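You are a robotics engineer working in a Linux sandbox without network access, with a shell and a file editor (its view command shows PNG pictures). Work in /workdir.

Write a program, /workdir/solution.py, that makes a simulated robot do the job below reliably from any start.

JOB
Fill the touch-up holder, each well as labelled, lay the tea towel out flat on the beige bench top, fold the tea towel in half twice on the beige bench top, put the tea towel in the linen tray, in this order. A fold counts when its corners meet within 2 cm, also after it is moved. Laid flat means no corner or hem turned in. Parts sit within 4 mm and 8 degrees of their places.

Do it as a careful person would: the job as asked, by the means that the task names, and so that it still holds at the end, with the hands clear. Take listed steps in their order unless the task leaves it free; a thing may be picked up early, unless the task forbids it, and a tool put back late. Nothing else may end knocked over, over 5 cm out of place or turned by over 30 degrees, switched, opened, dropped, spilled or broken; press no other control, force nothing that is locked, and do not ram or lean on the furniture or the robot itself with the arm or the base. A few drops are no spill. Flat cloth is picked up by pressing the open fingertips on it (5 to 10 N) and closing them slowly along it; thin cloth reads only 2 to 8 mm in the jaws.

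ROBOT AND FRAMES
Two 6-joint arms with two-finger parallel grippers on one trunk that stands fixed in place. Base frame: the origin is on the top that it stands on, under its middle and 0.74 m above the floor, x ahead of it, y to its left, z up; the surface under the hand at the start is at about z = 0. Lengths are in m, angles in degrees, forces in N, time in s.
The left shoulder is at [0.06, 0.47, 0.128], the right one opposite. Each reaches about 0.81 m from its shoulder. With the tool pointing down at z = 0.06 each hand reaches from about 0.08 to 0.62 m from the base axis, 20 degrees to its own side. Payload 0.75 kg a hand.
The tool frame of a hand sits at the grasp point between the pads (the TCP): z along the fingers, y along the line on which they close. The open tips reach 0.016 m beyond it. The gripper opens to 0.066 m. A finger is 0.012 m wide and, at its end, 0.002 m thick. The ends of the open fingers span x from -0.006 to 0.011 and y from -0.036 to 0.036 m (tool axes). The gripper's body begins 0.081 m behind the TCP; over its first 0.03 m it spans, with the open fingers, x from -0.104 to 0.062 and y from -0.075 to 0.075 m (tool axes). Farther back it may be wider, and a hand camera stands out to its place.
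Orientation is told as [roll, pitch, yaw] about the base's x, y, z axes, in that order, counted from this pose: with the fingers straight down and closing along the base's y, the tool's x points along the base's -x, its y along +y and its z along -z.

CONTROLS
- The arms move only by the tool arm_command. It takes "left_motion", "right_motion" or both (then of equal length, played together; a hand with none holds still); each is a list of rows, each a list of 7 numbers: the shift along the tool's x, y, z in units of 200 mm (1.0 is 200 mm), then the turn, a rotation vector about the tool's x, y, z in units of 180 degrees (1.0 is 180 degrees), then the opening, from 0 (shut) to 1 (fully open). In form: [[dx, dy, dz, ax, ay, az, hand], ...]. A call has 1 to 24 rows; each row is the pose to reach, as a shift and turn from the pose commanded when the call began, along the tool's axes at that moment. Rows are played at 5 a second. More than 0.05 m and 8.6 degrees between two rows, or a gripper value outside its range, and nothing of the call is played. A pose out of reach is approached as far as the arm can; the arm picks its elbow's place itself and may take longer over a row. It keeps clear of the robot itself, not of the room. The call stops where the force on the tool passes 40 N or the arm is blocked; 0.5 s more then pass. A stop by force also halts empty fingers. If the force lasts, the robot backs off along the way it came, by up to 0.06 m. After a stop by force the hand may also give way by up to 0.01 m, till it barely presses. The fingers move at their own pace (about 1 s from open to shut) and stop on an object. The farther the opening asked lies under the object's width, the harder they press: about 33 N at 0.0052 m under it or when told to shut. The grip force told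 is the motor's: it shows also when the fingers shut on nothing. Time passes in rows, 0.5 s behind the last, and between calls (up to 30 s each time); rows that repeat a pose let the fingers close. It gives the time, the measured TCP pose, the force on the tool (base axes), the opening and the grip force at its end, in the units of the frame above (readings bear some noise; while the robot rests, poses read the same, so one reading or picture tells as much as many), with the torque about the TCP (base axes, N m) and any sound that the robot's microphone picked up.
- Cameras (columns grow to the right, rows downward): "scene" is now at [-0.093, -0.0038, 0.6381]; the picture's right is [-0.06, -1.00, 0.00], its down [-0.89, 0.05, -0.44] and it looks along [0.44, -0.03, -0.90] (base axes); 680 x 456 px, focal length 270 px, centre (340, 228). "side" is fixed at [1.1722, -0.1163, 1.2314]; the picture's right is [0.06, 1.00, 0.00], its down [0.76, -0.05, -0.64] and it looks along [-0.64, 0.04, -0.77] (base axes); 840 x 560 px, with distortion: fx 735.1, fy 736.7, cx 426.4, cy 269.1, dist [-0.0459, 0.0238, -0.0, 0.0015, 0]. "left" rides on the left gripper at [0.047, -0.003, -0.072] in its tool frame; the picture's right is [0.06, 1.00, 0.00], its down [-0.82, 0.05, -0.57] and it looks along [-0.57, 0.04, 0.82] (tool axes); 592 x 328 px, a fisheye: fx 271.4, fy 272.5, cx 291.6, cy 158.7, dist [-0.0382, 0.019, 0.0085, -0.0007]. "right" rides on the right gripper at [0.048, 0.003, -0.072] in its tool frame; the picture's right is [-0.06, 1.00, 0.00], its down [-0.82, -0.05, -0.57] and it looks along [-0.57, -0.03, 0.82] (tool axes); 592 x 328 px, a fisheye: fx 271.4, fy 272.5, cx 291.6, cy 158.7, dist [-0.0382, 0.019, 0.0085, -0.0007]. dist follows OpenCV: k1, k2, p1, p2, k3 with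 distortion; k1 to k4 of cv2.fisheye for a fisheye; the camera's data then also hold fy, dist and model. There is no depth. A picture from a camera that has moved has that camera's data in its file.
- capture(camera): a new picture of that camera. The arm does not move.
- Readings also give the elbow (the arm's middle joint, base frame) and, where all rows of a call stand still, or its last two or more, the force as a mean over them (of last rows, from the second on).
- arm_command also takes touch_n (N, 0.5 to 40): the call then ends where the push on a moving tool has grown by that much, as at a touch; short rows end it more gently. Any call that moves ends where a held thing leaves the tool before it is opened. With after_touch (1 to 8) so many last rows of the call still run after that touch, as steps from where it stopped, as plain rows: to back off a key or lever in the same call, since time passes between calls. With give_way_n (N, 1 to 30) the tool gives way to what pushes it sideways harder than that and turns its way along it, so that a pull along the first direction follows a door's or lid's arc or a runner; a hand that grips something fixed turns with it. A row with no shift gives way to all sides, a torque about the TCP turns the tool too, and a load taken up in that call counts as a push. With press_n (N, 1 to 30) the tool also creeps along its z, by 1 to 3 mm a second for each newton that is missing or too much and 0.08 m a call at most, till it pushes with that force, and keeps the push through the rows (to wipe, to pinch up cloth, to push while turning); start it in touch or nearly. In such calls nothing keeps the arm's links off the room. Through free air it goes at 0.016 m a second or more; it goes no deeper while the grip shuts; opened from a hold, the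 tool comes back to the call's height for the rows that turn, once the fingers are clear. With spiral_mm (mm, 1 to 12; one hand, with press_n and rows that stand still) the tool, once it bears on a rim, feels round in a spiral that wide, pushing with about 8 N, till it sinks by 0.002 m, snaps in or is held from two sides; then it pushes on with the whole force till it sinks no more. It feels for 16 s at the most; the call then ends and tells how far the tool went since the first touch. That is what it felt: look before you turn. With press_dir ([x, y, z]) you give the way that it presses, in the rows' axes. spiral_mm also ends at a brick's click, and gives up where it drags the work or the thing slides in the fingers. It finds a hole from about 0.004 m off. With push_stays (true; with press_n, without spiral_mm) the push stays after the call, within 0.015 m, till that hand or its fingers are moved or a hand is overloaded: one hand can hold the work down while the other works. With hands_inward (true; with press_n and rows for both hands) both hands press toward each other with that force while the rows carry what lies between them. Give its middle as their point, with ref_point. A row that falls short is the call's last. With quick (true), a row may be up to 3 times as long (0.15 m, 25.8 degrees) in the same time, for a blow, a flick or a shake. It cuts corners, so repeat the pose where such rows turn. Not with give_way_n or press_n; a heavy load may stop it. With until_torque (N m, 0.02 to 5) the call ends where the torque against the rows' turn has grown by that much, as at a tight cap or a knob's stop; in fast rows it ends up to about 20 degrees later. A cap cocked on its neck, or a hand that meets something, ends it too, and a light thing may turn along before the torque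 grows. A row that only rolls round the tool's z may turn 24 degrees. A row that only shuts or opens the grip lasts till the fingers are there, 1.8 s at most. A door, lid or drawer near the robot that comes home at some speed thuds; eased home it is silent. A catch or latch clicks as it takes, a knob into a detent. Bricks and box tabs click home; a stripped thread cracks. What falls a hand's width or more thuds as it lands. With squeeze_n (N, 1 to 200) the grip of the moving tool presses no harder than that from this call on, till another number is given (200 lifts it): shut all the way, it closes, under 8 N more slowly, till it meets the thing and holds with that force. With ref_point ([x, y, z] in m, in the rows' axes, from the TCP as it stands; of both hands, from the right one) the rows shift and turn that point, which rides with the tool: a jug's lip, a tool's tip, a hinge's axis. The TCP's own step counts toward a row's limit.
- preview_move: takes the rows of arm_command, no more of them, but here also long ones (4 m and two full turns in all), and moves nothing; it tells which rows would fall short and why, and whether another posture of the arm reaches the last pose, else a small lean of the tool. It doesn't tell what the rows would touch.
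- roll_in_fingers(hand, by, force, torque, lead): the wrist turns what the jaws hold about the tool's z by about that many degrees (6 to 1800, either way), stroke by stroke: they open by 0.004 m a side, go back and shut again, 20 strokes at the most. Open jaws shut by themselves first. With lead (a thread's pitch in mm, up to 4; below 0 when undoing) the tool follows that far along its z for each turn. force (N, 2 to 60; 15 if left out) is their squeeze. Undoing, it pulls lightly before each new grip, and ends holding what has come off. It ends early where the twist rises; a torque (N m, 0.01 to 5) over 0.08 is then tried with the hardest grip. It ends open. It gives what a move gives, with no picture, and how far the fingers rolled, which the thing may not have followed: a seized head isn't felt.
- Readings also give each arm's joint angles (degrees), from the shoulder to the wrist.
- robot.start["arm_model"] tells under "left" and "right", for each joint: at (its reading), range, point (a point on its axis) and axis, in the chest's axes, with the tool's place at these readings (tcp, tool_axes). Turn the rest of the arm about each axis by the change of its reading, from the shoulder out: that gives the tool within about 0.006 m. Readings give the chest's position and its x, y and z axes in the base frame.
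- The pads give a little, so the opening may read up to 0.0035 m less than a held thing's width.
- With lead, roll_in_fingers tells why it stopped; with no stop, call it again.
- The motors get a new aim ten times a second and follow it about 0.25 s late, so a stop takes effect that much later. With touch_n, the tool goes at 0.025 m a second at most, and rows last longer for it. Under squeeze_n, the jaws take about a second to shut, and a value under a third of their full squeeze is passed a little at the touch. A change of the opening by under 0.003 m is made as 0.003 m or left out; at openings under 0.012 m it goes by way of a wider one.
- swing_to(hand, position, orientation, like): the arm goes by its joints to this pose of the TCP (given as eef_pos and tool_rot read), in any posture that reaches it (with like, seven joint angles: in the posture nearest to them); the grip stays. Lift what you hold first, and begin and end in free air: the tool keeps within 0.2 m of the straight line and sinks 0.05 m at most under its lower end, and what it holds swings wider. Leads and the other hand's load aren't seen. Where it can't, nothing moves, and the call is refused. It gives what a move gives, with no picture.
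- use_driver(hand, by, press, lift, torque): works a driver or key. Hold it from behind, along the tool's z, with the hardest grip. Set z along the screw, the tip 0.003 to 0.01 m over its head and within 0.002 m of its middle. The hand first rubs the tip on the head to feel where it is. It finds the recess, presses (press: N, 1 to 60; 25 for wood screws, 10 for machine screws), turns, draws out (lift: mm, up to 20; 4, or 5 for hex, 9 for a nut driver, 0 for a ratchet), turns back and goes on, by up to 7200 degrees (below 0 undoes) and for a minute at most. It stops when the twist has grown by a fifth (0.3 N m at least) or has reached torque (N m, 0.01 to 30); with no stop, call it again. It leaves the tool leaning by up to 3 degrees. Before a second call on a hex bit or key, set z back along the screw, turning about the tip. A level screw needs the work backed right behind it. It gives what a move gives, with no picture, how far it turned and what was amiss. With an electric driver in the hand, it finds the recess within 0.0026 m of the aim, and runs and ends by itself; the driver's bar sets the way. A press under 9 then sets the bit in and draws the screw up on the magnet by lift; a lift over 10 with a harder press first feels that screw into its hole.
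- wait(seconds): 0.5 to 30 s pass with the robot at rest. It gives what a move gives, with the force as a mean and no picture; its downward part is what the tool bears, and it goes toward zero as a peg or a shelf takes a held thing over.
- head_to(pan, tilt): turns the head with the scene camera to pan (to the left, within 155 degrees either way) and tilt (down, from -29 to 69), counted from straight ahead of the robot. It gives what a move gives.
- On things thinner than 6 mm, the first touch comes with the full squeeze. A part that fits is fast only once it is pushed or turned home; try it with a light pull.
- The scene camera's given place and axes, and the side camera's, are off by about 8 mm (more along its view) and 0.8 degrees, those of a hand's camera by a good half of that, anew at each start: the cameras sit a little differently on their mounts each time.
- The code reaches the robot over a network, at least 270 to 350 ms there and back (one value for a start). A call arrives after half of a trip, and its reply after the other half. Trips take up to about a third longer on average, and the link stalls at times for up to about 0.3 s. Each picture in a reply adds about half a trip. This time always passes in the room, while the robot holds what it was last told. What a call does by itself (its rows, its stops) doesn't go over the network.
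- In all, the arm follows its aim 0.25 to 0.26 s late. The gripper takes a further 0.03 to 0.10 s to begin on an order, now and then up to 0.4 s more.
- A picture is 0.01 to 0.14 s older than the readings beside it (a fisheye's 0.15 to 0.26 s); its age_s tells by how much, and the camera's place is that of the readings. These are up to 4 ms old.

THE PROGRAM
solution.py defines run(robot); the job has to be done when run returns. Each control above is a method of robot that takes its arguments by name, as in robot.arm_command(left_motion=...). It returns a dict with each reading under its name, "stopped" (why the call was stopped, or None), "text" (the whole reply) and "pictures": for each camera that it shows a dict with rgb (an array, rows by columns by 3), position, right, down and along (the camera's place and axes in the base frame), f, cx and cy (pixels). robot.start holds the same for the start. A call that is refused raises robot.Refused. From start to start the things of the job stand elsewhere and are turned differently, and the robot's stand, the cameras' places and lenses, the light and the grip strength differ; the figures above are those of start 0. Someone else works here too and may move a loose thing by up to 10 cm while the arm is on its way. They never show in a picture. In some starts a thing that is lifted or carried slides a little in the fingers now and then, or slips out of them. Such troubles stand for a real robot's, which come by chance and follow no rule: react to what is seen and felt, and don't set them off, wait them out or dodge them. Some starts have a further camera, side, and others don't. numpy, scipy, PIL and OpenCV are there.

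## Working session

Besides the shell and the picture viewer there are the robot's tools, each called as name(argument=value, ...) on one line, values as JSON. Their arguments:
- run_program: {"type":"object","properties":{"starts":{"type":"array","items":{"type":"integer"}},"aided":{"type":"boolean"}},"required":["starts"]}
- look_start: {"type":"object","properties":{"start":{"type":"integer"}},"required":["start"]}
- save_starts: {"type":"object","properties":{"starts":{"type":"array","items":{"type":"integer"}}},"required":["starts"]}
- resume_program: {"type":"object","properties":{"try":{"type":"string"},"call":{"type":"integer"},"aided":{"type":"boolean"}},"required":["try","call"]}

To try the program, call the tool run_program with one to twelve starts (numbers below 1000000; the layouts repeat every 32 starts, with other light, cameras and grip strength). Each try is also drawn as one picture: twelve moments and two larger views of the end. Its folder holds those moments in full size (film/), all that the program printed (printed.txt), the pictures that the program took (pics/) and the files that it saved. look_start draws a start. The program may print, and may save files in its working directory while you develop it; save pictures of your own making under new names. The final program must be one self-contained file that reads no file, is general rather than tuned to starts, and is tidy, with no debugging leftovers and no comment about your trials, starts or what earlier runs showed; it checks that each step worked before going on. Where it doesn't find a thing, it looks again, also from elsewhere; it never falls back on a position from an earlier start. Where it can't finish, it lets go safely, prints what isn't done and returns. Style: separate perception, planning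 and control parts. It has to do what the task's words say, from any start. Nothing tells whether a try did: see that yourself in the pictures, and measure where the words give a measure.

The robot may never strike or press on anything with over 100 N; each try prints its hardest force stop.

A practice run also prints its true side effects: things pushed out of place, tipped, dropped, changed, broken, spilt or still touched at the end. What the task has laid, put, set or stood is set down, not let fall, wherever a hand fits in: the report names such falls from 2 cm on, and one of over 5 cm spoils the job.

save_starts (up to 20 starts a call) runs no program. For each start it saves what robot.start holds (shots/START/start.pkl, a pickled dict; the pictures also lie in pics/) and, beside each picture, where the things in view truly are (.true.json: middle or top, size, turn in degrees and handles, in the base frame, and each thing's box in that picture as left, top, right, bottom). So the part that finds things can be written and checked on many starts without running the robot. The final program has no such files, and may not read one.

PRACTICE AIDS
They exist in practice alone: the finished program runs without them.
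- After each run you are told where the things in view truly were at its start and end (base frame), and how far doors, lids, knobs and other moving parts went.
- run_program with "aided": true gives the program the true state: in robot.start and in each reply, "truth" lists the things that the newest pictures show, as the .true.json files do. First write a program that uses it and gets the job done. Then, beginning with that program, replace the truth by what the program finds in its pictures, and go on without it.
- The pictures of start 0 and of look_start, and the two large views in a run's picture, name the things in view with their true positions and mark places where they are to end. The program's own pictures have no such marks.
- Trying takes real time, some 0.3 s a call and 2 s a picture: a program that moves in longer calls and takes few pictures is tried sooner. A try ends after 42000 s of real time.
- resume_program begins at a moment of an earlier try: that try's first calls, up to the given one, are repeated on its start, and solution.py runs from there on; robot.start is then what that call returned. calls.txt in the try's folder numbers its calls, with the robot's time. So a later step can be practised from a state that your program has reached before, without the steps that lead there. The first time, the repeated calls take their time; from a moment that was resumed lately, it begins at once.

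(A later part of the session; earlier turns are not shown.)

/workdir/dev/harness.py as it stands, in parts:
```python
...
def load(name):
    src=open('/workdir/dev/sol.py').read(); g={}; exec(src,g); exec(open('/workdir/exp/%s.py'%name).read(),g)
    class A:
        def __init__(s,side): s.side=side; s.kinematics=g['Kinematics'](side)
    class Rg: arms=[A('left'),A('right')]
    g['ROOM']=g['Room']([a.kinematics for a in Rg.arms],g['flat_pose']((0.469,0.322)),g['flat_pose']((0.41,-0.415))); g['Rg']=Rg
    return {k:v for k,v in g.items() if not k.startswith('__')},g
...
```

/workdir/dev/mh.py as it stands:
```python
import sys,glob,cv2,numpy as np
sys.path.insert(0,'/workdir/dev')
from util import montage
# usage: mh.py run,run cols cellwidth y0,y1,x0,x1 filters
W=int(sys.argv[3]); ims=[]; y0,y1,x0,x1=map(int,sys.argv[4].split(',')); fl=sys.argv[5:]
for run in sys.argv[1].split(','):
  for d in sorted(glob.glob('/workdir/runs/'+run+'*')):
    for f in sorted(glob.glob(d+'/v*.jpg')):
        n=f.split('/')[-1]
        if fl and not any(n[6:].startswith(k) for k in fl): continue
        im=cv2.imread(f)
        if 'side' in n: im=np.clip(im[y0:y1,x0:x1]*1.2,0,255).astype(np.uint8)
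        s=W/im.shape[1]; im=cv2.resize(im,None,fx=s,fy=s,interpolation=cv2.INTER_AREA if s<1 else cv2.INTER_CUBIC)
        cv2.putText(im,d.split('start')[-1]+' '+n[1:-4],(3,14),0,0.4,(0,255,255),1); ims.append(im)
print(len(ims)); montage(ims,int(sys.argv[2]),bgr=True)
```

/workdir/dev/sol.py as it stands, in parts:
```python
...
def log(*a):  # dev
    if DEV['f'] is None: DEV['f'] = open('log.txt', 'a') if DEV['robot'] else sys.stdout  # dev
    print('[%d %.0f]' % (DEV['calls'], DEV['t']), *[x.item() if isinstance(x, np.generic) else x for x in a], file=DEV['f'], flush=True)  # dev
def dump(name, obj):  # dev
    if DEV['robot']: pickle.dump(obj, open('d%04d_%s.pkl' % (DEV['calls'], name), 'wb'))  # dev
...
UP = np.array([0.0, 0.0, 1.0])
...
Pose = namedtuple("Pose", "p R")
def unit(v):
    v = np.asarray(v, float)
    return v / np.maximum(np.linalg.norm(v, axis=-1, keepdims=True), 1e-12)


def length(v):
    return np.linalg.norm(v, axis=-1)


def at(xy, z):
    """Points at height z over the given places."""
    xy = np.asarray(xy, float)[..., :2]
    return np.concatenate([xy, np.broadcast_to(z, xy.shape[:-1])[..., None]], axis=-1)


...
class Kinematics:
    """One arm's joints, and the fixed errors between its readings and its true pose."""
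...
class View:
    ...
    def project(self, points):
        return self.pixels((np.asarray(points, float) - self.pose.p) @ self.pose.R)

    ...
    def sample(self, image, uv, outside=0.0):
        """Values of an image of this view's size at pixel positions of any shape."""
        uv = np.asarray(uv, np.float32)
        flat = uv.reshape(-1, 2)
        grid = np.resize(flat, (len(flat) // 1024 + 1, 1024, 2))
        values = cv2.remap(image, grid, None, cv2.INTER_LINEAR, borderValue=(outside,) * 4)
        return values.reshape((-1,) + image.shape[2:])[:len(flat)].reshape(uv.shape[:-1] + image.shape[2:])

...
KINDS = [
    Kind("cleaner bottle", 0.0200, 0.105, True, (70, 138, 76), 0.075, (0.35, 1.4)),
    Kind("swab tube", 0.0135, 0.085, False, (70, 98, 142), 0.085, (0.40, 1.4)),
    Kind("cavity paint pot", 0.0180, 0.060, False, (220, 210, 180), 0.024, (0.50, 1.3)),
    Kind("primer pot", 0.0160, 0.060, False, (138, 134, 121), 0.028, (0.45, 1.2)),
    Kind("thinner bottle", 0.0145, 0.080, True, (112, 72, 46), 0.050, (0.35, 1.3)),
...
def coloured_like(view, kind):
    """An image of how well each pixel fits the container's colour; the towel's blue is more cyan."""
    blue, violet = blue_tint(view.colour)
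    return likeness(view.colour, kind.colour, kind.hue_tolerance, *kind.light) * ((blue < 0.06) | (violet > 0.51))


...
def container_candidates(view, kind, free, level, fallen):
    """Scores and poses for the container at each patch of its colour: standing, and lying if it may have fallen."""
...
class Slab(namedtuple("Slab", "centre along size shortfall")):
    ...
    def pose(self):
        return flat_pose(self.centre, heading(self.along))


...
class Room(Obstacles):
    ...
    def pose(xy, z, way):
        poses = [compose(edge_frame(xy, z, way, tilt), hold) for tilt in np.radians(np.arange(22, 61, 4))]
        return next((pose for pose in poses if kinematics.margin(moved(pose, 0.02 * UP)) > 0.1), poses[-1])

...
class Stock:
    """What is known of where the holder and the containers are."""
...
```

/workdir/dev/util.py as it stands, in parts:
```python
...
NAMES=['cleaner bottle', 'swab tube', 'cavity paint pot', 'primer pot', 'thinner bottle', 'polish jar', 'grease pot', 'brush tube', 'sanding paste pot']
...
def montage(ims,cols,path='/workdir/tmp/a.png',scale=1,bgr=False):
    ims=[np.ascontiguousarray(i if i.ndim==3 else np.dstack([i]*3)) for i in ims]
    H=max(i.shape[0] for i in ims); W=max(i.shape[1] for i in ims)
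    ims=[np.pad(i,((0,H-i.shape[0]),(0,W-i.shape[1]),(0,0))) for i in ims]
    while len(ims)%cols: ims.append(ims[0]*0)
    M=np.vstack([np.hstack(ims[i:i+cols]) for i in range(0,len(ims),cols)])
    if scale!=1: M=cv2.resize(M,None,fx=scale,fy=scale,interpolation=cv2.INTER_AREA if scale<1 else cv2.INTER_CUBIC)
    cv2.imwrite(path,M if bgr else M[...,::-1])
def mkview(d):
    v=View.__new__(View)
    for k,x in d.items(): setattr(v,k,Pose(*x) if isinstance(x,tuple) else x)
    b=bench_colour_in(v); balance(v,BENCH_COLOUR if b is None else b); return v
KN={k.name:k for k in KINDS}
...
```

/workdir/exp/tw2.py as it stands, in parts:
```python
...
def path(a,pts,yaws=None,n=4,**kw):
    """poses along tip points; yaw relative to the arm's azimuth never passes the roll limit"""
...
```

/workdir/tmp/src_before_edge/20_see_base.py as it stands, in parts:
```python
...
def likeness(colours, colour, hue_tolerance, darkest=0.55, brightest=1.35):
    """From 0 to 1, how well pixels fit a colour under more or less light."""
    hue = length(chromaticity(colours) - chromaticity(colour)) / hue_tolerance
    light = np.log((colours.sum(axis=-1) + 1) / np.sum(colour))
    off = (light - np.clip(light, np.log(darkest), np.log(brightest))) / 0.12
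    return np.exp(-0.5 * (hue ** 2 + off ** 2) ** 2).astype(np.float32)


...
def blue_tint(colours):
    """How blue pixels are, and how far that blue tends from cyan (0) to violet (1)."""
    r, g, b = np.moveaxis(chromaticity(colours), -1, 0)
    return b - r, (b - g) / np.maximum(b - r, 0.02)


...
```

```bash
cd /workdir/dev; cat > rel.py <<'E'
import sys,re,os
from util import *
rows=[]
for d in sorted(sum((glob.glob('/workdir/runs/'+a) for a in sys.argv[1:]),[])):
    if not os.path.exists(d+'/log.txt'): continue
    tips=None; laid=None; hem=False; before=None; var=''; out=[]
    for l in open(d+'/log.txt'):
        m=re.match(r'\[(\d+) (\d+)\] +(.*)',l)
        if not m: continue
        c,t,s=m.groups()
        C=np.array(eval(re.search(r'\[\[.*\]\]',s)[0]),float) if 'TRUE [[' in s else None
        if s.startswith('hem TRUE'): hem=True
        if s.startswith('RELEASE'): var=s.split()[1]
        if s.startswith('lay ['): tips=[np.array(x.split(),float) for x in re.findall(r'\[(.*?)\]',s)]
        if s.startswith('laid TRUE') and hem: laid=C
        if s.startswith('STEP') and C is not None:
            if laid is not None:
                txt=[]
                for side,tp in zip('LR',tips):
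                    i=length(laid-tp).argmin(); j={0:1,1:0,2:3,3:2}[i]; k=(i+2)%4
                    way=unit(unit((tp-laid[j])[:2])+unit((tp-tips[side=='L'])[:2]))
                    b=length(before[i]-before[j]); 
                    r=((laid[i]-tp)[:2]@way,laid[i][2]-tp[2],(C[i]-tp)[:2]@way)
                    txt.append('%s%d z%2.0f (%3.0f %3.0f)->%3.0f%s'%(side,i,tp[2],*r,'*' if r[2]<35 else ' ')); rows.append((var,tp[0]>350,side,*r))
                out.append('   %s %s %s %s | %s'%(c,var,'far ' if tp[0]>350 else 'near',*txt))
            laid=None; hem=False; before=C
    if '-q' not in sys.argv: print(d.split('/')[-1]); print('\n'.join(out))
for key in sorted({r[:3] for r in rows}):
    v=np.array([r[3:] for r in rows if r[:3]==key]); ok=v[(v[:,1]>-24)&(v[:,1]<-4)]
    print(key,len(v),'good',(v[:,2]>=35).sum(),'| clean holds',len(ok),'good',(ok[:,2]>=35).sum())
E
python3 rel.py '088*'
```

```text
088_start32
   361  far  L3 z37 ( -6  36)-> 31* | R0 z37 (  4 -24)-> 55 
   406  far  L3 z37 (  1  43)-> 41  | R0 z37 (  5 -12)-> 55 
   452  near L2 z42 (-11 -37)-> -9* | R1 z41 (  4 -13)-> 53 
088_start33
   347  far  L3 z38 ( 20 -23)->-12* | R0 z39 (  1 -19)-> 51 
   493  far  L2 z38 (  7 -15)-> 63  | R1 z38 (  2 -12)-> 62 
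088_start34

088_start36
   391  far  L2 z38 (  6 -10)-> 59  | R1 z36 ( 12 -14)-> 45 
   434  near L3 z41 ( 10 -12)-> 49  | R0 z41 ( -8  -5)-> 57 
088_start37
   359  far  L2 z37 (  3  -4)-> 68  | R1 z39 (  7 -16)-> 64 
088_start38
   388  far  L3 z39 ( 14  -8)-> 19* | R0 z38 ( -0  -6)-> 45 
   435  near L2 z41 (  5 -11)-> 72  | R1 z41 (  9 -11)-> 41 
   486  far  L3 z37 (  2 -12)->-18* | R0 z37 (  0  -5)-> 61 
   533  near L2 z42 (  7 -11)-> 63  | R1 z40 (  9 -11)-> 56 
088_start39
   381  far  L3 z37 ( 36  13)-> 51  | R0 z39 (  7 -21)-> 56 
   463  far  L3 z37 (  4 -19)-> 81  | R0 z38 (  8 -19)-> 34*
   511  near L2 z40 ( 13 -11)-> 23* | R1 z42 (  7 -24)-> 55 
   560  far  L3 z37 (  3 -19)-> 61  | R0 z38 ( 12 -16)-> 63 
088_start40
   349  far  L3 z39 (  6 -15)-> 30* | R0 z38 ( -1  -3)-> 61 
   395  near L2 z41 (  5  -5)-> 67  | R1 z40 (  2 -24)-> -6*
   436  far  L3 z37 (  9 -15)-> 45  | R0 z38 (  1  -4)-> 36 
   485  near L2 z42 ( 16 -17)-> 62  | R1 z41 (  1 -22)-> -5*
   530  far  L3 z37 ( 16 -16)-> 45  | R0 z38 (  1  -4)-> 37 
088_start41
   495  far  L3 z38 ( 11  -1)-> 15* | R0 z37 ( -1  -2)-> 44 
   538  near L2 z41 ( 17 -14)-> 65  | R1 z41 ( 11 -13)-> 51 
088_start43
   400  far  L3 z38 (  6  23)-> 47  | R0 z37 ( 11 -11)-> 32*
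   445  far  L3 z38 ( -4 -23)->  5* | R0 z37 ( -0  -1)-> 35*
   492  far  L3 z37 ( -4   1)-> -0* | R0 z38 (  0  -1)-> 28*
088_start52
   369  far  L3 z38 ( 15 -10)->  8* | R0 z37 (  1  -5)->-30*
   415  far  L3 z33 (  8 -12)-> 34* | R0 z37 ( -9  10)-> 15*
   459  far  L3 z35 ( -8 -11)-> 19* | R0 z37 ( -4  22)-> -3*
088_start54
   359  far  L3 z38 (  2 -18)-> 33* | R0 z38 (  6 -13)-> 48 
   406  near L2 z42 ( 19 -18)-> 38  | R1 z40 (  7 -12)->  9*
   457  far  L3 z37 ( 12 -16)->-12* | R0 z36 (  1 -16)-> 56 
   510  far  L3 z38 ( -9 -37)->-11* | R0 z37 ( -3  -4)-> 56 
   553  near L2 z42 ( 20 -14)-> 66  | R1 z40 (  1 -14)-> 48 
('', False, 'L') 10 good 8 | clean holds 9 good 8
('', False, 'R') 10 good 7 | clean holds 8 good 6
('', True, 'L') 24 good 10 | clean holds 16 good 6
('', True, 'R') 24 good 17 | clean holds 14 good 11
```

```bash
cd /workdir; grep -E "survey |near |TROUBLE|TAKE" runs/088_start34/log.txt | cut -c1-150 | head -50; cat src/22_see_containers.py | sed -n 1,150p
```

```text
[43 70] survey polish jar [0.0899 0.2656 0.    ] 0.86 stands
[43 70] survey brush tube [0.0835 0.3326 0.    ] 0.84 stands
[43 70] survey thinner bottle [0.3237 0.1269 0.    ] 0.80 stands
[43 70] survey sanding paste pot [0.0201 0.1955 0.    ] 0.77 stands
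[43 70] survey primer pot [0.2062 0.2764 0.    ] 0.57 stands
[43 70] survey cavity paint pot [0.1922 0.1468 0.    ] 0.56 stands
[43 70] survey cleaner bottle [0.1873 0.0643 0.    ] 0.48 stands
[43 70] survey grease pot [0.3606 0.4147 0.    ] 0.45 stands
[45 74]   near cavity paint pot [0.1722 0.3474 0.    ] 0.75 0.76 False stands
[45 74]   near grease pot [0.3577 0.4091 0.    ] 0.57 0.83 True stands
[49 82]   near primer pot [0.2074 0.2753 0.    ] 0.68 0.76 True stands
[51 85]   near polish jar [0.0942 0.2638 0.    ] 0.86 0.71 True stands
[51 85]   near brush tube [0.0875 0.3322 0.    ] 0.77 0.61 True stands
[51 85]   near sanding paste pot [0.0232 0.1924 0.    ] 0.70 0.85 True stands
[53 89]   near cavity paint pot [0.198  0.1283 0.    ] 0.56 0.52 False stands
[53 89]   near cleaner bottle [0.1919 0.0632 0.    ] 0.49 0.91 True stands
[55 93]   near thinner bottle [0.3253 0.1268 0.    ] 0.77 0.90 True stands
[55 93]   near cleaner bottle [0.19   0.0652 0.    ] 0.66 0.83 True stands
[57 97]   near polish jar [0.0934 0.2644 0.    ] 0.94 0.81 True stands
[57 97]   near primer pot [0.2078 0.2746 0.    ] 0.47 0.80 True stands
[57 97] TAKE polish jar [0.0939 0.2615 0.047 ] clearance 0.024 [  0.   0. -81.]
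[86 142]   near grease pot [0.3575 0.4096 0.    ] 0.90 0.79 True stands
[86 142] TAKE grease pot [0.3604 0.409  0.047 ] clearance 0.019 [  0.   0. -11.]
[106 173]   near sanding paste pot [0.0232 0.1937 0.    ] 0.95 0.86 True stands
[106 173] TAKE sanding paste pot [0.0228 0.1908 0.047 ] clearance 0.058 [ -0.  -0. -98.]
[126 207]   near primer pot [0.2091 0.2738 0.    ] 0.91 0.57 True stands
[126 207] TAKE primer pot [0.2109 0.2714 0.047 ] clearance 0.049 [  0.   0. -53.]
[146 238]   near cavity paint pot [0.1727 0.3477 0.    ] 0.78 0.79 True stands
[146 238]   near brush tube [0.0863 0.333  0.    ] 0.70 0.21 True stands
[146 238] TAKE cavity paint pot [0.1748 0.3455 0.047 ] clearance 0.016 [  0.   0. -47.]
[166 268]   near thinner bottle [0.3252 0.1272 0.    ] 0.80 0.84 True stands
[166 268] TAKE thinner bottle [0.327  0.1249 0.047 ] clearance 0.040 [  0.   0. -52.]
[186 298]   near brush tube [0.0874 0.3321 0.    ] 0.70 0.74 True stands
[186 298] TAKE brush tube [0.088  0.3291 0.065 ] clearance 0.012 [  0.   0. -79.]
[206 332]   near cleaner bottle [0.1903 0.0652 0.    ] 0.74 0.84 True stands
[206 332] TAKE cleaner bottle [0.1912 0.0624 0.063 ] clearance 0.087 [  0.   0. -72.]


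# ======================================================================================
# Perception: the containers; a container's pose is that of the middle of its bottom
# ======================================================================================

BAND = 1
Fit = namedtuple("Fit", "pose share support")


def profile(kind):
    """Radius and height of the circles between a container's sections; section BAND is its white band."""
    radius, height = kind.radius, kind.height
    cap = 0.58 * radius if kind.bottle else radius - 0.0002
    return [(radius - 0.0005, 0.0), (radius, height - 0.048), (radius, height - 0.025),
            (radius - 0.0003, height - 0.024), (cap, height - 0.016), (cap, height - 0.0017)]


def container_parts(kind, pose):
    rings = [placed(pose, ring(radius, z, 24)) for radius, z in profile(kind)]
    return [np.vstack(pair) for pair in zip(rings, rings[1:])]


def middle_of(kind, pose):
    return placed(pose, 0.5 * kind.height * UP)


def stands(pose):
    return pose.R[2, 2] > 0.9


def lying_pose(kind, middle, toward):
    """A container on its side, its cap pointing along the heading toward."""
    R = about_z(toward) @ about_y(np.pi / 2)
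    return Pose(middle - 0.5 * kind.height * R[:, 2], R)


def is_white(kind):
    return min(kind.colour) > 160


def coloured_like(view, kind):
    """An image of how well each pixel fits the container's colour; the towel's blue is more cyan."""
    blue, violet = blue_tint(view.colour)
    return likeness(view.colour, kind.colour, kind.hue_tolerance, *kind.light) * ((blue < 0.06) | (violet > 0.51))


def section_map(view, kind, pose):
    """For each pixel, which of the container's sections would show there; -1 beside it."""
    parts = container_parts(kind, pose)
    eye = relative(pose, view.pose).p[2]
    heights = np.array([z for _, z in profile(kind)])
    sections = np.full(view.blocked.shape, -1)
    for i in np.argsort(-np.maximum(heights[:-1] - eye, eye - heights[1:])):
        sections[view.outline_of(parts[i]) > 0] = i
    return sections


def edge_pixels(view, points, onward):
    """Pixel positions of edge points, and the normals to the left of the edges' way."""
    uv = view.project(points)
    return uv, left_of(unit(view.project(onward) - uv))


def container_edges(view, kind, pose, with_band=False):
    """Points, in its own frame, round the container's coloured area, and for each a point further on."""
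    eye = relative(pose, view.pose).p
    circles = profile(kind)
    points, onward = [], []
    for radius, z in circles[:3] + circles[3:4] * kind.bottle + circles[-1:]:
        points.append(ring(radius, z, 40))
        onward.append(points[-1] @ about_z(0.02))
    for (r0, z0), (r1, z1) in zip(circles, circles[1:]):
        if abs(r0 - r1) < 0.001 < z1 - z0 and length(eye[:2]) > 1.2 * r0:
            for side in (-1, 1):
                out = direction(heading(eye) + side * np.arccos(r0 / length(eye[:2])))
                z = np.arange(z0 + 0.002, z1 - 0.001, 0.003)
                points.append(at(np.tile(min(r0, r1) * out, (len(z), 1)), z))
                onward.append(points[-1] + 0.0005 * UP)
    points, onward = np.vstack(points), np.vstack(onward)
    uv, normals = edge_pixels(view, placed(pose, points), placed(pose, onward))
    sections = section_map(view, kind, pose)
    band = (sections == BAND) & (not is_white(kind))

    def drop_in(area):
        area = area.astype(np.float32)
        return view.sample(area, uv - 1.5 * normals) - view.sample(area, uv + 1.5 * normals)

    drop = drop_in((sections >= 0) & ~band)
    if with_band:
        drop = np.where((points[:, 2] >= circles[BAND][1]) & (np.abs(drop) <= 0.7), drop_in(band), drop)
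    keep = np.abs(drop) > 0.7
    return points[keep], (points + np.sign(drop)[:, None] * (onward - points))[keep]


def outline_scores(view, fit, kind, pose, turns, shifts, pivot):
    """How well the colour image fit bears out the container at each turn about a pivot and each shift."""
    points, onward = container_edges(view, kind, pose)
    if len(points) < 12:
        return np.zeros((len(turns), len(shifts)))
    reach = max(1.6, 0.002 * view.focal[0] / length(middle_of(kind, pose) - view.pose.p))
    smooth = cv2.GaussianBlur(fit, (0, 0), 0.3 * reach)
    scores = []
    for vector in turns:
        turned = pivoted(pose, pivot, np.append(np.zeros(3), vector))
        _, normals = edge_pixels(view, placed(turned, points), placed(turned, onward))
        uv = view.project(placed(turned, points) + shifts[:, None])
        inside, outside = uv - reach * normals, uv + reach * normals
        seen = view.sees(inside)
        contrast = view.sample(smooth, inside) * (1.25 - view.sample(smooth, outside)) / 1.25
        scores.append((contrast * seen).sum(axis=1) / (0.7 * seen.sum(axis=1) + 0.3 * len(points)))
    return np.array(scores)


def search_near(view, fit, kind, pose, reach, step):
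    """The best place for the container within reach along the bench, and its score."""
    shifts = at(Chart.around((0, 0), reach, step).places.reshape(-1, 2), 0.0)
    scores = outline_scores(view, fit, kind, pose, np.zeros((1, 3)), shifts, pose.p)[0]
    return Pose(pose.p + shifts[scores.argmax()], pose.R), scores.max()


def fit_container(view, kind, pose, axes, pivot, spread):
    """The pose that lines the container's outline up with the picture, the share of it that fits and its extent.

    spread says how far the pose may be off: three shifts along the given axes, three turns about them.
    """
    points, onward = container_edges(view, kind, pose, with_band=True)
    if len(points) < 12:
        return Fit(pose, 0.0, 0)

    def moved(x):
        return pivoted(pose, pivot, np.append(axes @ x[:3], axes @ x[3:]))

    def edges(x):
        return edge_pixels(view, placed(moved(x), points), placed(moved(x), onward))

    x, fits = fit_edges(view, np.sqrt(view.colour), edges, spread, (2.5, 1.5, 1.0, 1.0), 0.25)
    DEV['edges'] = (edges(x)[0], fits)  # dev
    uv = edges(x)[0]
    spacing = 0.003 * view.focal[0] / length(middle_of(kind, pose) - view.pose.p)
    crowding = np.maximum(1 - length(uv[fits, None] - uv[fits]) / spacing, 0).sum(axis=1)
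    return Fit(moved(x), fits.sum() / max(view.sees(uv).sum(), 0.4 * len(points)), (1 / crowding).sum())


def colour_seeds(view, fit, kind, free):
    """Pixels in the middle of the best patches of the container's colour over free parts of the bench."""
    rows, cols = np.mgrid[:fit.shape[0]:2, :fit.shape[1]:2]
    uv = np.stack([cols, rows], -1)
    spots = view.on_level(uv, 0.6 * kind.height)
    if not free(spots).any():
```

```bash
cd /workdir; sed -n 150,215p src/22_see_containers.py; grep -n -A14 "^KINDS\|^Kind" src/2[01]*.py | cut -c1-170 | head -30; grep -n -A14 "^def likeness" src/20_see_base.py; cat dev/util.py; ls runs/088_start34/pics | grep -v json | tr '\n' ' ' | cut -c1-600
```

```text
    if not free(spots).any():
        return []
    size = kind.radius * view.focal[0] / np.median(length(spots - view.pose.p)[free(spots)], axis=None)
    fit = fit * (view.blocked == 0)
    patch = (cv2.GaussianBlur(fit, (0, 0), 0.6 * size) - cv2.GaussianBlur(fit, (0, 0), 2.0 * size))[rows, cols]
    patch *= free(spots)
    peaks = (patch == ndimage.maximum_filter(patch, int(size) + 1)) & (patch > 0.1)
    return uv[peaks][np.argsort(-patch[peaks])[:6]]


def container_candidates(view, kind, free, level, fallen):
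    """Scores and poses for the container at each patch of its colour: standing, and lying if it may have fallen."""
    fit = coloured_like(view, kind)
    for seed in colour_seeds(view, fit, kind, free):
        guesses = [(flat_pose(view.on_level(seed, level + z), z=level), 0.018)
                   for z in np.arange(kind.height - 0.008, 0.0, -0.03)]
        if fallen:
            guesses += [(lying_pose(kind, view.on_level(seed, level + kind.radius), toward), 0.5 * kind.height)
                        for toward in np.radians(np.arange(0, 360, 12))]
        rough = [search_near(view, fit, kind, guess, reach, 0.003) for guess, reach in guesses]
        for pose, _ in sorted(rough, key=lambda found: -found[1])[:4]:
            pose, score = search_near(view, fit, kind, pose, 0.004, 0.001)
            if free(middle_of(kind, pose)):
                yield score * (1.0 if stands(pose) else 0.85), kind, pose


def best_candidates(candidates):
    """The pose and the score of each kind; no two are given the same place."""
    found = {}
    for score, kind, pose in sorted(candidates, key=lambda candidate: -candidate[0]):
        taken = any(length((middle_of(kind, pose) - middle_of(other, there))[:2]) < 0.8 * (kind.radius + other.radius)
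                    for other, (there, _) in found.items())
        if score > 0.3 and kind not in found and not taken:
            found[kind] = (pose, score)
    return found


def refine_resting(view, kind, pose):
    """A finer fit of a container that stands or lies at about this pose."""
    spin = 1e-6 if stands(pose) else 0.1
    fit = fit_container(view, kind, pose, np.eye(3), middle_of(kind, pose), [0.003, 0.003, 0.001, 0.003, 0.003, spin])
    R = about_z(turn_between(pose.R, fit.pose.R)[2]) @ pose.R
    return fit._replace(pose=Pose(at(fit.pose.p, pose.p[2]), R))


def ribbing(view, kind, pose):
    """How ribbed a lying container looks where its cap should be."""
    round_it = heading(relative(pose, view.pose).p) + np.radians(np.arange(-50, 51))
    points = np.array([at(kind.radius * direction(round_it), kind.height - z) for z in np.arange(0.004, 0.012, 0.001)])
    light = view.sample(view.colour, view.project(placed(pose, points))).mean(axis=(0, 2))
    return np.median(np.abs(ndimage.gaussian_filter1d(light, 3.0, order=2)))


def right_way_round(view, kind, pose):
    """The pose of a container; one that lies and is as white as its band is told end from end by its cap."""
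    if stands(pose) or not is_white(kind):
        return pose
    reverse = lying_pose(kind, middle_of(kind, pose), heading(-pose.R[:, 2]))
    log('  ribs', ribbing(view, kind, pose), ribbing(view, kind, reverse))  # dev
    return max(pose, reverse, key=lambda each: ribbing(view, kind, each))


def find_held(view, kind, tool, held):
    """The container's pose in the tool frame, starting from where it last was; None if it does not show.

    It is expected to have stayed or to have slid downward; a turn in the fingers needs clear evidence.
src/21_see_holder.py:7:Kind = namedtuple("Kind", "name radius height bottle colour hue_tolerance light")
src/21_see_holder.py-8-
src/21_see_holder.py-9-# In the order of the holder's wells, row by row; each well's label has its container's colour.
src/21_see_holder.py:10:KINDS = [
src/21_see_holder.py-11-    Kind("cleaner bottle", 0.0200, 0.105, True, (70, 138, 76), 0.075, (0.35, 1.4)),
src/21_see_holder.py-12-    Kind("swab tube", 0.0135, 0.085, False, (70, 98, 142), 0.085, (0.40, 1.4)),
src/21_see_holder.py-13-    Kind("cavity paint pot", 0.0180, 0.060, False, (220, 210, 180), 0.024, (0.50, 1.3)),
src/21_see_holder.py-14-    Kind("primer pot", 0.0160, 0.060, False, (138, 134, 121), 0.028, (0.45, 1.2)),
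src/21_see_holder.py-15-    Kind("thinner bottle", 0.0145, 0.080, True, (112, 72, 46), 0.050, (0.35, 1.3)),
src/21_see_holder.py-16-    Kind("polish jar", 0.0190, 0.055, False, (212, 170, 54), 0.070, (0.35, 1.3)),
src/21_see_holder.py-17-    Kind("grease pot", 0.0125, 0.055, False, (172, 62, 50), 0.075, (0.35, 1.3)),
src/21_see_holder.py-18-    Kind("brush tube", 0.0115, 0.085, False, (208, 114, 48), 0.065, (0.45, 1.3)),
src/21_see_holder.py-19-    Kind("sanding paste pot", 0.0170, 0.056, False, (122, 70, 140), 0.090, (0.35, 1.3)),
src/21_see_holder.py-20-]
src/21_see_holder.py-21-HOLDER_HALF = np.array([0.094, 0.090])
src/21_see_holder.py-22-HOLDER_TOP = 0.032
src/21_see_holder.py-23-WELL_FLOOR = 0.006
src/21_see_holder.py-24-WELL_PLAY = 0.0007
86:def likeness(colours, colour, hue_tolerance, darkest=0.55, brightest=1.35):
87-    """From 0 to 1, how well pixels fit a colour under more or less light."""
88-    hue = length(chromaticity(colours) - chromaticity(colour)) / hue_tolerance
89-    light = np.log((colours.sum(axis=-1) + 1) / np.sum(colour))
90-    off = (light - np.clip(light, np.log(darkest), np.log(brightest))) / 0.12
91-    return np.exp(-0.5 * (hue ** 2 + off ** 2) ** 2).astype(np.float32)
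92-
93-
94-class Chart:
95-    """A grid on a level plane, onto which pictures are drawn as seen from straight above."""
96-
97-    def __init__(self, low, high, cell):
98-        self.low, self.cell = np.asarray(low, float)[:2], cell
99-        self.shape = tuple(np.round((np.asarray(high)[:2] - self.low) / cell).astype(int) + 1)
100-        self.places = self.low + cell * np.stack(np.indices(self.shape), axis=-1)
import sys; sys.path.insert(0,'/workdir/dev')
from sol import *
import json,glob
NAMES=['cleaner bottle', 'swab tube', 'cavity paint pot', 'primer pot', 'thinner bottle', 'polish jar', 'grease pot', 'brush tube', 'sanding paste pot']
def start(s):
    st=pickle.load(open(f'/workdir/shots/{s}/start.pkl','rb')); th={}
    for f in glob.glob(f'/workdir/shots/{s}/pics/*.true.json'):
        for t in json.load(open(f))['things']: th[t['name']]=t
    return st,th
def rpy(v): return Rotation.from_euler('xyz',v,degrees=True).as_matrix()@FINGERS_DOWN
def montage(ims,cols,path='/workdir/tmp/a.png',scale=1,bgr=False):
    ims=[np.ascontiguousarray(i if i.ndim==3 else np.dstack([i]*3)) for i in ims]
    H=max(i.shape[0] for i in ims); W=max(i.shape[1] for i in ims)
    ims=[np.pad(i,((0,H-i.shape[0]),(0,W-i.shape[1]),(0,0))) for i in ims]
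    while len(ims)%cols: ims.append(ims[0]*0)
    M=np.vstack([np.hstack(ims[i:i+cols]) for i in range(0,len(ims),cols)])
    if scale!=1: M=cv2.resize(M,None,fx=scale,fy=scale,interpolation=cv2.INTER_AREA if scale<1 else cv2.INTER_CUBIC)
    cv2.imwrite(path,M if bgr else M[...,::-1])
def mkview(d):
    v=View.__new__(View)
    for k,x in d.items(): setattr(v,k,Pose(*x) if isinstance(x,tuple) else x)
    b=bench_colour_in(v); balance(v,BENCH_COLOUR if b is None else b); return v
KN={k.name:k for k in KINDS}
def picfile(run,call):
    """file of the picture taken by a call (as numbered in calls.txt)"""
    import glob,os
    caps=[int(l.split()[0]) for l in open(f'/workdir/runs/{run}/calls.txt') if l.split()[-1]=='capture']
    fs=sorted((f for f in glob.glob(f'/workdir/runs/{run}/pics/*.png') if not os.path.basename(f).startswith('000')),key=lambda f:int(os.path.basename(f).split('_')[0]))
    return fs[caps.index(call)] if len(fs)==len(caps) else fs[caps.index(call)-len(caps)]
000_left.png 000_right.png 000_scene.png 000_side.png 006_scene.png 008_left.png 011_left.png 013_left.png 016_left.png 018_left.png 021_left.png 023_left.png 026_left.png 030_right.png 032_right.png 035_right.png 037_right.png 040_right.png 042_right.png 045_right.png 047_right.png 051_scene.png 053_scene.png 055_left.png 058_left.png 060_left.png 063_left.png 065_left.png 068_left.png 070_left.png 074_left.png 080_left.png 083_left.png 085_left.png 092_left.png 102_left.png 105_left.png 109_left.png 115_left.png 117_left.png 119_left.png 125_left.png 129_left.png 132_left.png 138_left.png 14
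```

```bash
cd /workdir/dev; cat > t96.py <<'E'
from util import *
d=pickle.load(open('../runs/088_start34/d0043_survey.pkl','rb')); v=mkview(d['view']); k=KN['swab tube']
P=np.array([0.182,0.135,0.0]); uv=v.project(P+0.04*UP).astype(int)
for z in (0.01,0.02,0.03,0.07,0.085):
    c=v.sample(v.colour,v.project(P+z*UP-(0.012 if z<0.08 else 0)*unit(at((P-v.pose.p)[:2],0)))[None])[0]; print(z,c.round(),np.round(blue_tint(c),3),likeness(c[None],k.colour,k.hue_tolerance,*k.light))
S=np.s_[uv[1]-45:uv[1]+45,uv[0]-60:uv[0]+60]
f=coloured_like(v,k)
im=cv2.imread('../runs/088_start34/pics/068_left.png')[...,::-1]; im2=cv2.imread('../runs/088_start34/pics/065_left.png')[...,::-1]
up=lambda a: cv2.resize(np.ascontiguousarray(a),None,fx=4,fy=4,interpolation=cv2.INTER_CUBIC)
montage([up(np.clip(v.colour[S],0,255).astype(np.uint8)),up((f[S]*255).astype(np.uint8)),im,im2],2)
E
python3 t96.py; grep -n -A8 "^def blue_tint" ../src/20_see_base.py
```

```text
0.01 [47. 53. 63.] [0.091 0.631] [0.4725]
0.02 [54. 60. 68.] [0.071 0.591] [0.2616]
0.03 [121. 119. 107.] [-0.039 -1.67 ] [0.]
0.07 [46. 64. 88.] [0.199 0.572] [0.9986]
0.085 [ 73.  96. 129.] [0.182 0.595] [0.9922]
118:def blue_tint(colours):
119-    """How blue pixels are, and how far that blue tends from cyan (0) to violet (1)."""
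120-    r, g, b = np.moveaxis(chromaticity(colours), -1, 0)
121-    return b - r, (b - g) / np.maximum(b - r, 0.02)
122-
123-
124-def largest_patch(mask):
125-    labels, count = ndimage.label(mask)
126-    if count == 0:
```

View /workdir/tmp/a.png

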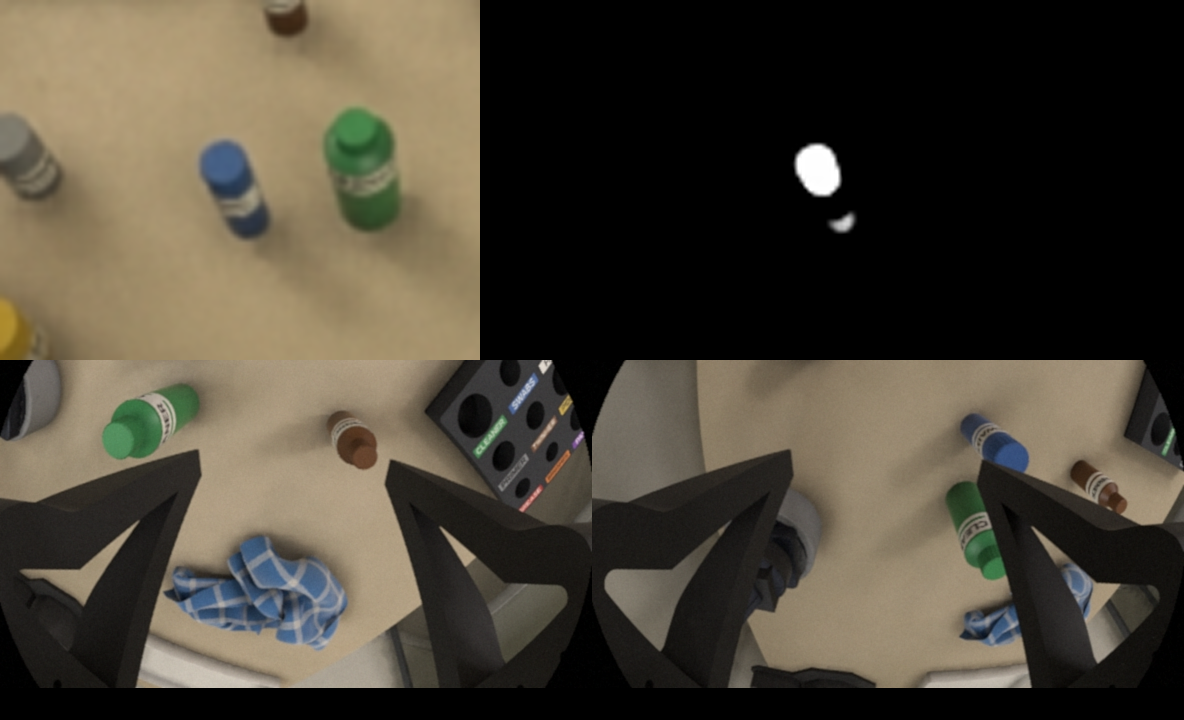

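```bash
cd /workdir/dev; cat > t97.py <<'E'
from util import *
import os
cache='/workdir/tmp/cands.pkl'
if not os.path.exists(cache):
    out=[]; seen=set()
    for r in sorted(glob.glob('/workdir/runs/*'))[::-1]:
        fs=sorted(glob.glob(r+'/d004?_survey.pkl'))
        s=r.split('start')[-1]
        if not fs or s in seen: continue
        d=pickle.load(open(fs[0],'rb'))
        if 'holder' not in d or not d.get('truth'): continue
        seen.add(s)
        v=mkview(d['view']); st=Stock([Kinematics('left'),Kinematics('right')],Pose(*d['holder']),d['bench'])
        c=[(sc,k.name,tuple(p)) for k in KINDS for sc,_,p in container_candidates(v,k,st.on_bench,0.0,False)]
        out.append((r.split('/')[-1],c,{n:d['truth'][n] for n in NAMES if n in d['truth']}))
    pickle.dump(out,open(cache,'wb'))
out=pickle.load(open(cache,'rb')); print(len(out))
for f,g in ((1,1),(0.8,1),(0.7,1),(0.6,1),(0.5,1),(0.6,0.8)):
    bad=[]
    for r,c,T in out:
        found={}
        for sc,n,p in sorted(c,key=lambda x:-x[0]*(f if 'cavity' in x[1] else g if 'primer' in x[1] else 1)):
            k,p=KN[n],Pose(*p)
            taken=any(length((p.p-q.p)[:2])<0.8*(k.radius+o.radius) for o,(q,_) in found.items())
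            if sc>0.3 and k not in found and not taken: found[k]=(p,sc)
        for n,t in T.items():
            P=np.array(t.get('top',t.get('middle')))[:2]; k=KN[n]
            best=max([sc for sc,m,p in c if m==n and length(p[0][:2]-P)<0.015],default=0)
            if k not in found or found[k][1]<=0.35: bad.append((r,n,'missing %.2f'%best))
            elif length(found[k][0].p[:2]-P)>0.015: bad.append((r,n,'wrong %.2f own %.2f'%(found[k][1],best)))
    print(f,g,bad)
E
time python3 t97.py
```

```text
20Traceback (most recent call last):
  File "/workdir/dev/t97.py", line 27, in <module>
    P=np.array(t.get('top',t.get('middle')))[:2]; k=KN[n]
      ~~~~~~~~~~~~~~~~~~~~~~~~~~~~~~~~~~~~~~^^^^
IndexError: too many indices for array: array is 0-dimensional, but 1 were indexed

real	0m22.598s
user	0m21.686s
sys	0m1.004s
```

```bash
cd /workdir/dev; python3 -c "
import pickle,sys; from util import *
print(pickle.load(open('/workdir/tmp/cands.pkl','rb'))[0][2]['swab tube'])"; sed -i "s/t.get('top',t.get('middle'))/t.get('top') or t.get('center') or t.get('centre')/" t97.py; python3 t97.py
```

```text
{'name': 'swab tube', 'centre': [0.332, 0.387, 0.043], 'size': [0.027, 0.027, 0.085], 'yaw': 175.0, 'tilt': 0, 'foot_top_z': [0.0, 0.085]}
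20
1 1 [('088_start34', 'swab tube', 'missing 0.47'), ('088_start34', 'cavity paint pot', 'wrong 0.56 own 0.56')]
0.8 1 []
0.7 1 []
0.6 1 []
0.5 1 []
0.6 0.8 []
```

```bash
cd /workdir; for d in runs/0[78]*; do [ -f $d/log.txt ] && grep -h -A1 "\] packet TRUE" $d/log.txt | grep -v '^--' | paste - - | sed -E "s/.*TRUE \[\[([0-9-]+, [0-9-]+),.*\]\] (01 .* 13 [0-9]+) open.*size (\[[^]]*\] shortfall [0-9]+).*/${d#runs/} (\1) \2 \3/"; done
```

```text
070_start0 (377, 56) 01 11 32 12 03 10 12 12 02 13 13 17 [227. 161.] shortfall 15
070_start0 (484, -22) 01 11 32 12 03 10 12 12 02 13 13 17 [230. 161.] shortfall 15
073_start3 (362, 60) 01 12 32 5 03 16 12 18 02 14 13 22 [218. 159.] shortfall 11
073_start3 (481, -79) 01 12 32 5 03 17 12 18 02 15 13 22 [219. 161.] shortfall 12
073_start3 (452, -385) 01 15 32 4 03 12 12 18 02 12 13 20 [236. 173.] shortfall 12
074_start3 (471, -119) 01 26 32 51 03 28 12 8 02 34 13 47 [233. 156.] shortfall 18
075_start3 (472, -115) 01 13 32 39 03 22 12 19 02 31 13 30 [229. 158.] shortfall 19
076_start3 (451, -80) 01 30 32 33 03 10 12 36 02 31 13 22 [228. 153.] shortfall 15
077_start3 (478, -87) 01 57 32 3 03 33 12 44 02 30 13 41 [241. 176.] shortfall 22
080_start3 (354, 86) 01 27 32 4 03 22 12 5 02 26 13 8 [228. 163.] shortfall 14
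081_start3 (366, 77) 01 9 32 6 03 6 12 5 02 8 13 10 [222. 153.] shortfall 6
082_start34 (374, 50) 01 4 32 12 03 18 12 9 02 9 13 19 [223. 156.] shortfall 10
082_start34 (488, -81) 01 3 32 12 03 18 12 8 02 9 13 19 [222. 156.] shortfall 11
082_start34 (500, -393) 01 7 32 5 03 7 12 9 02 7 13 10 [234. 165.] shortfall 10
082_start38 (372, 57) 01 8 32 22 03 23 12 9 02 14 13 20 [227. 155.] shortfall 7
082_start38 (485, -131) 01 6 32 23 03 22 12 9 02 13 13 20 [228. 158.] shortfall 9
082_start38 (459, -447) 01 6 32 8 03 12 12 5 02 11 13 8 [231. 154.] shortfall 8
082_start40 (371, 67) 01 4 32 20 03 15 12 21 02 21 13 19 [228. 159.] shortfall 16
082_start40 (480, -128) 01 4 32 21 03 15 12 21 02 22 13 19 [228. 159.] shortfall 16
082_start40 (461, -439) 01 2 32 14 03 10 12 10 02 8 13 9 [238. 163.] shortfall 13
082_start43 (354, 59) 01 19 32 3 03 16 12 11 02 17 13 14 [225. 156.] shortfall 10
082_start43 (461, -76) 01 19 32 4 03 15 12 11 02 17 13 14 [226. 156.] shortfall 10
082_start43 (512, -408) 01 11 32 7 03 12 12 7 02 7 13 4 [229. 162.] shortfall 10
082_start52 (372, 58) 01 8 32 19 03 8 12 17 02 19 13 14 [227. 156.] shortfall 12
082_start52 (484, -134) 01 8 32 19 03 8 12 17 02 19 13 14 [228. 156.] shortfall 12
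082_start52 (504, -444) 01 5 32 11 03 5 12 11 02 8 13 7 [235. 160.] shortfall 8
084_start39 (556, 59) 01 1 32 8 03 10 12 6 02 7 13 9 [221. 158.] shortfall 8
084_start39 (501, -394) 01 4 32 6 03 10 12 8 02 5 13 13 [229. 157.] shortfall 10
088_start33 (554, 64) 01 7 32 9 03 30 12 20 02 23 13 25 [226. 168.] shortfall 14
088_start33 (489, -378) 01 2 32 21 03 18 12 7 02 5 13 17 [239. 167.] shortfall 12
088_start36 (511, 56) 01 9 32 3 03 2 12 13 02 5 13 10 [222. 155.] shortfall 10
088_start36 (460, -336) 01 9 32 3 03 4 12 12 02 6 13 9 [232. 159.] shortfall 8
088_start37 (562, 68) 01 6 32 4 03 5 12 6 02 8 13 4 [221. 163.] shortfall 12
088_start37 (503, -391) 01 8 32 4 03 6 12 6 02 10 13 4 [234. 168.] shortfall 11
088_start38 (506, 30) 01 10 32 8 03 12 12 5 02 10 13 8 [221. 153.] shortfall 5
088_start38 (456, -443) 01 10 32 5 03 11 12 5 02 10 13 9 [234. 157.] shortfall 9
088_start39 (565, 47) 01 4 32 4 03 8 12 6 02 6 13 10 [223. 153.] shortfall 9
088_start39 (498, -394) 01 4 32 5 03 8 12 6 02 5 13 10 [227. 153.] shortfall 7
```

```bash
cd /workdir; for s in 32 41; do grep -B7 -A1 "TROUBLE the towel slipped" runs/088_start$s/log.txt | cut -c1-230; echo; done; grep -B9 -A1 "TROUBLE the left arm" runs/088_start39/log.txt | cut -c1-250; cat runs/088_start32/printed.txt | tail -5 | cut -c1-300; grep -n -A10 "^def parking_pose" src/30_plan.py
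```

```text
[506 924]    drape eye [ 0.376  -0.0935  0.3156] height 0.329 true 0.330
[506 924]   LOWEST [0.2491 0.1667 0.3314] doubt 1 slant [ 9. -2. 23.] true [-6.  1. -1.] heights [0.342 0.33  0.547 0.596]
[507 924] hang TRUE [[296, 146, 342], [242, 169, 330], [216, 131, 547], [243, 132, 596]] 01 60 32 56 03 260 12 222 02 221 13 269 open 0.1 top 0.69
[511 932]    catch miss [ 0. -1.  1.]
[513 939]    stopped: stopped in row 1 (right hand): the held thing left the tool; the commanded pose is now the measured one
[514 939] caught TRUE [[287, 134, 394], [265, 159, 358], [222, 134, 548], [242, 134, 598]] 01 49 32 54 03 209 12 196 02 167 13 242 open 0.11 top 0.692
[514 939]   CAUGHT right 0.0033 span 0.314 corner in tool [ 7. -3. -5.] holder [284. 320. 127.  81.]
[515 943] TROUBLE the towel slipped out of the fingers
[516 943] trouble TRUE [[346, -250, 273], [337, -201, 377], [281, 141, 254], [353, 101, 259]] 01 115 32 83 03 351 12 368 02 397 13 325 open 0.3 top 0.45

[316 543]    drape eye [0.2706 0.1127 0.2146] height 0.233 true 0.228
[318 545]    drape eye [0.3712 0.0865 0.228 ] height 0.230 true 0.227
[318 545]   LOWEST [ 0.1984 -0.0347  0.228 ] doubt 2 slant [-8. -5. 23.] true [-3.  4. -1.] heights [0.461 0.665 0.315 0.227]
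[319 545] hang TRUE [[202, -100, 461], [203, -136, 665], [257, -138, 315], [196, -31, 227]] 01 207 32 151 03 244 12 354 02 161 13 450 open 0.15 top 0.7
[323 553]    catch miss [-2.  1.  1.]
[326 556] caught TRUE [[203, -99, 460], [203, -136, 665], [256, -142, 314], [197, -10, 241]] 01 208 32 162 03 236 12 355 02 161 13 442 open 0.14 top 0.7
[326 556]   CAUGHT left 0.0038 span 0.418 corner in tool [ 24.  -2. -28.] holder [217.  40. 364. 446.]
[327 561] TROUBLE the towel slipped out of the fingers
[328 561] trouble TRUE [[296, -168, 148], [326, -313, 398], [338, 25, 163], [322, 143, 386]] 01 291 32 253 03 392 12 412 02 198 13 456 open 0.25 top 0.413

[363 646]      lay [255.  93. 212.] [ 256. -263.  204.] want z 200 0.0024 0.0024
[364 648]      lay [350.  94. 140.] [ 353. -258.  143.] want z 145 0.0024 0.0024
[365 650]      lay [421.  92.  89.] [ 420. -260.   89.] want z 90 0.0024 0.0024
[366 652]      lay [471.  92.  50.] [ 471. -260.   52.] want z 52 0.0024 0.0024
[367 653]      lay [491.  92.  37.] [ 493. -259.   39.] want z 38 0.0024 0.0024
[368 653] laid TRUE [[507, -255, 18], [257, -252, 1], [359, 172, 6], [515, 122, 50]] 01 251 32 170 03 378 12 436 02 452 13 457 open 0.75 top 0.06
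[372 659]    SHORT ['row 4 (row 4: the arm is stretched; short by 0.005 m and 0.0 degrees)']
[373 659]    REFUSED swing_to it found no way there; nothing moved
[376 670]    stopped: stopped in row 23 (left hand): the arm was blocked; the commanded pose is now the measured one
[377 671] TROUBLE the left arm was stopped on its way
[378 671] trouble TRUE [[550, -282, 1], [259, -250, 1], [359, 174, 7], [525, 135, 1]] 01 293 32 171 03 418 12 436 02 494 13 468 open 0.81 top 0.033
Stopped, as cap. Not done: laying the towel flat and folding it, folding the towel again, putting the towel in the tray.
12:def parking_pose(kinematics):
13-    return Pose(np.array([0.31, kinematics.shoulder[1] * 1.03, 0.25]), pointing_down(0.0))
14-
15-
16-def looking_at(point, R, distance):
17-    """The tool pose from which the hand camera sees a point ahead of the fingertips."""
18-    return Pose(point - R @ (CAMERA_PLACE + distance * CLEAR_SIGHT), R)
19-
20-
21-def calibration_poses(kinematics, point, count):
22-    """Tool poses in varied postures from which a point is seen from above, as near as the arm can get."""
```

```bash
cd /workdir; sed -n '370,380p' runs/088_start39/calls.txt; grep -c "REFUSED" runs/088*/log.txt; grep -h "REFUSED\|SHORT\|blocked" runs/08[4-8]*/log.txt | cut -c1-150 | head -20; cd dev;  python3 mh.py 088_start39 3 460 60,440,60,500 trouble_side laid_side
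```

```text
370 654.4 s capture
371 657.6 s arm_command
372 659.3 s arm_command
373 660.8 s swing_to
374 663.7 s arm_command
375 669.8 s arm_command
376 671.3 s swing_to
377 671.7 s capture
378 675.0 s arm_command
379 676.4 s swing_to
380 676.8 s capture
runs/088_start32/log.txt:0
runs/088_start33/log.txt:2
runs/088_start34/log.txt:0
runs/088_start36/log.txt:0
runs/088_start37/log.txt:1
runs/088_start38/log.txt:3
runs/088_start39/log.txt:3
runs/088_start40/log.txt:1
runs/088_start41/log.txt:1
runs/088_start43/log.txt:3
runs/088_start52/log.txt:2
runs/088_start54/log.txt:2
[288 493]    SHORT ['row 1 (row 1: the arm is stretched; short by 0.007 m and 0.0 degrees)']
[289 493]    REFUSED swing_to it found no way there; nothing moved
[399 718]    SHORT ['row 1 (row 1: the arm is stretched; short by 0.004 m and 0.0 degrees)']
[400 718]    REFUSED swing_to it found no way there; nothing moved
[464 814]    SHORT ['row 2 (row 2: the arm is stretched; short by 0.009 m and 0.0 degrees)']
[465 814]    REFUSED swing_to it found no way there; nothing moved
[359 582]    SHORT ['row 3 (row 3: joint 5 at its end (1 is at the shoulder); short by 0.01 m and 0.0 degrees)']
[361 583]    REFUSED swing_to it found no way there; nothing moved
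[341 593]    SHORT ['row 4 (row 4: the arm is stretched; short by 0.009 m and 0.0 degrees)']
[342 593]    REFUSED swing_to it found no way there; nothing moved
[487 889]    SHORT ['row 4 (row 4: the arm is stretched; short by 0.009 m and 0.0 degrees)']
[488 889]    REFUSED swing_to it found no way there; nothing moved
[353 639]    SHORT ['row 4 (row 4: the arm is stretched; short by 0.009 m and 0.0 degrees)']
[354 639]    REFUSED swing_to it found no way there; nothing moved
[382 652]    SHORT ['row 3 (row 3: the arm is stretched; short by 0.006 m and 0.0 degrees)']
[383 652]    REFUSED swing_to it found no way there; nothing moved
[480 842]    SHORT ['row 3 (row 3: the arm is stretched; short by 0.007 m and 0.0 degrees)']
[481 842]    REFUSED swing_to it found no way there; nothing moved
[696 1231]    REFUSED swing_to it found no way there; nothing moved
[372 659]    SHORT ['row 4 (row 4: the arm is stretched; short by 0.005 m and 0.0 degrees)']
6
```

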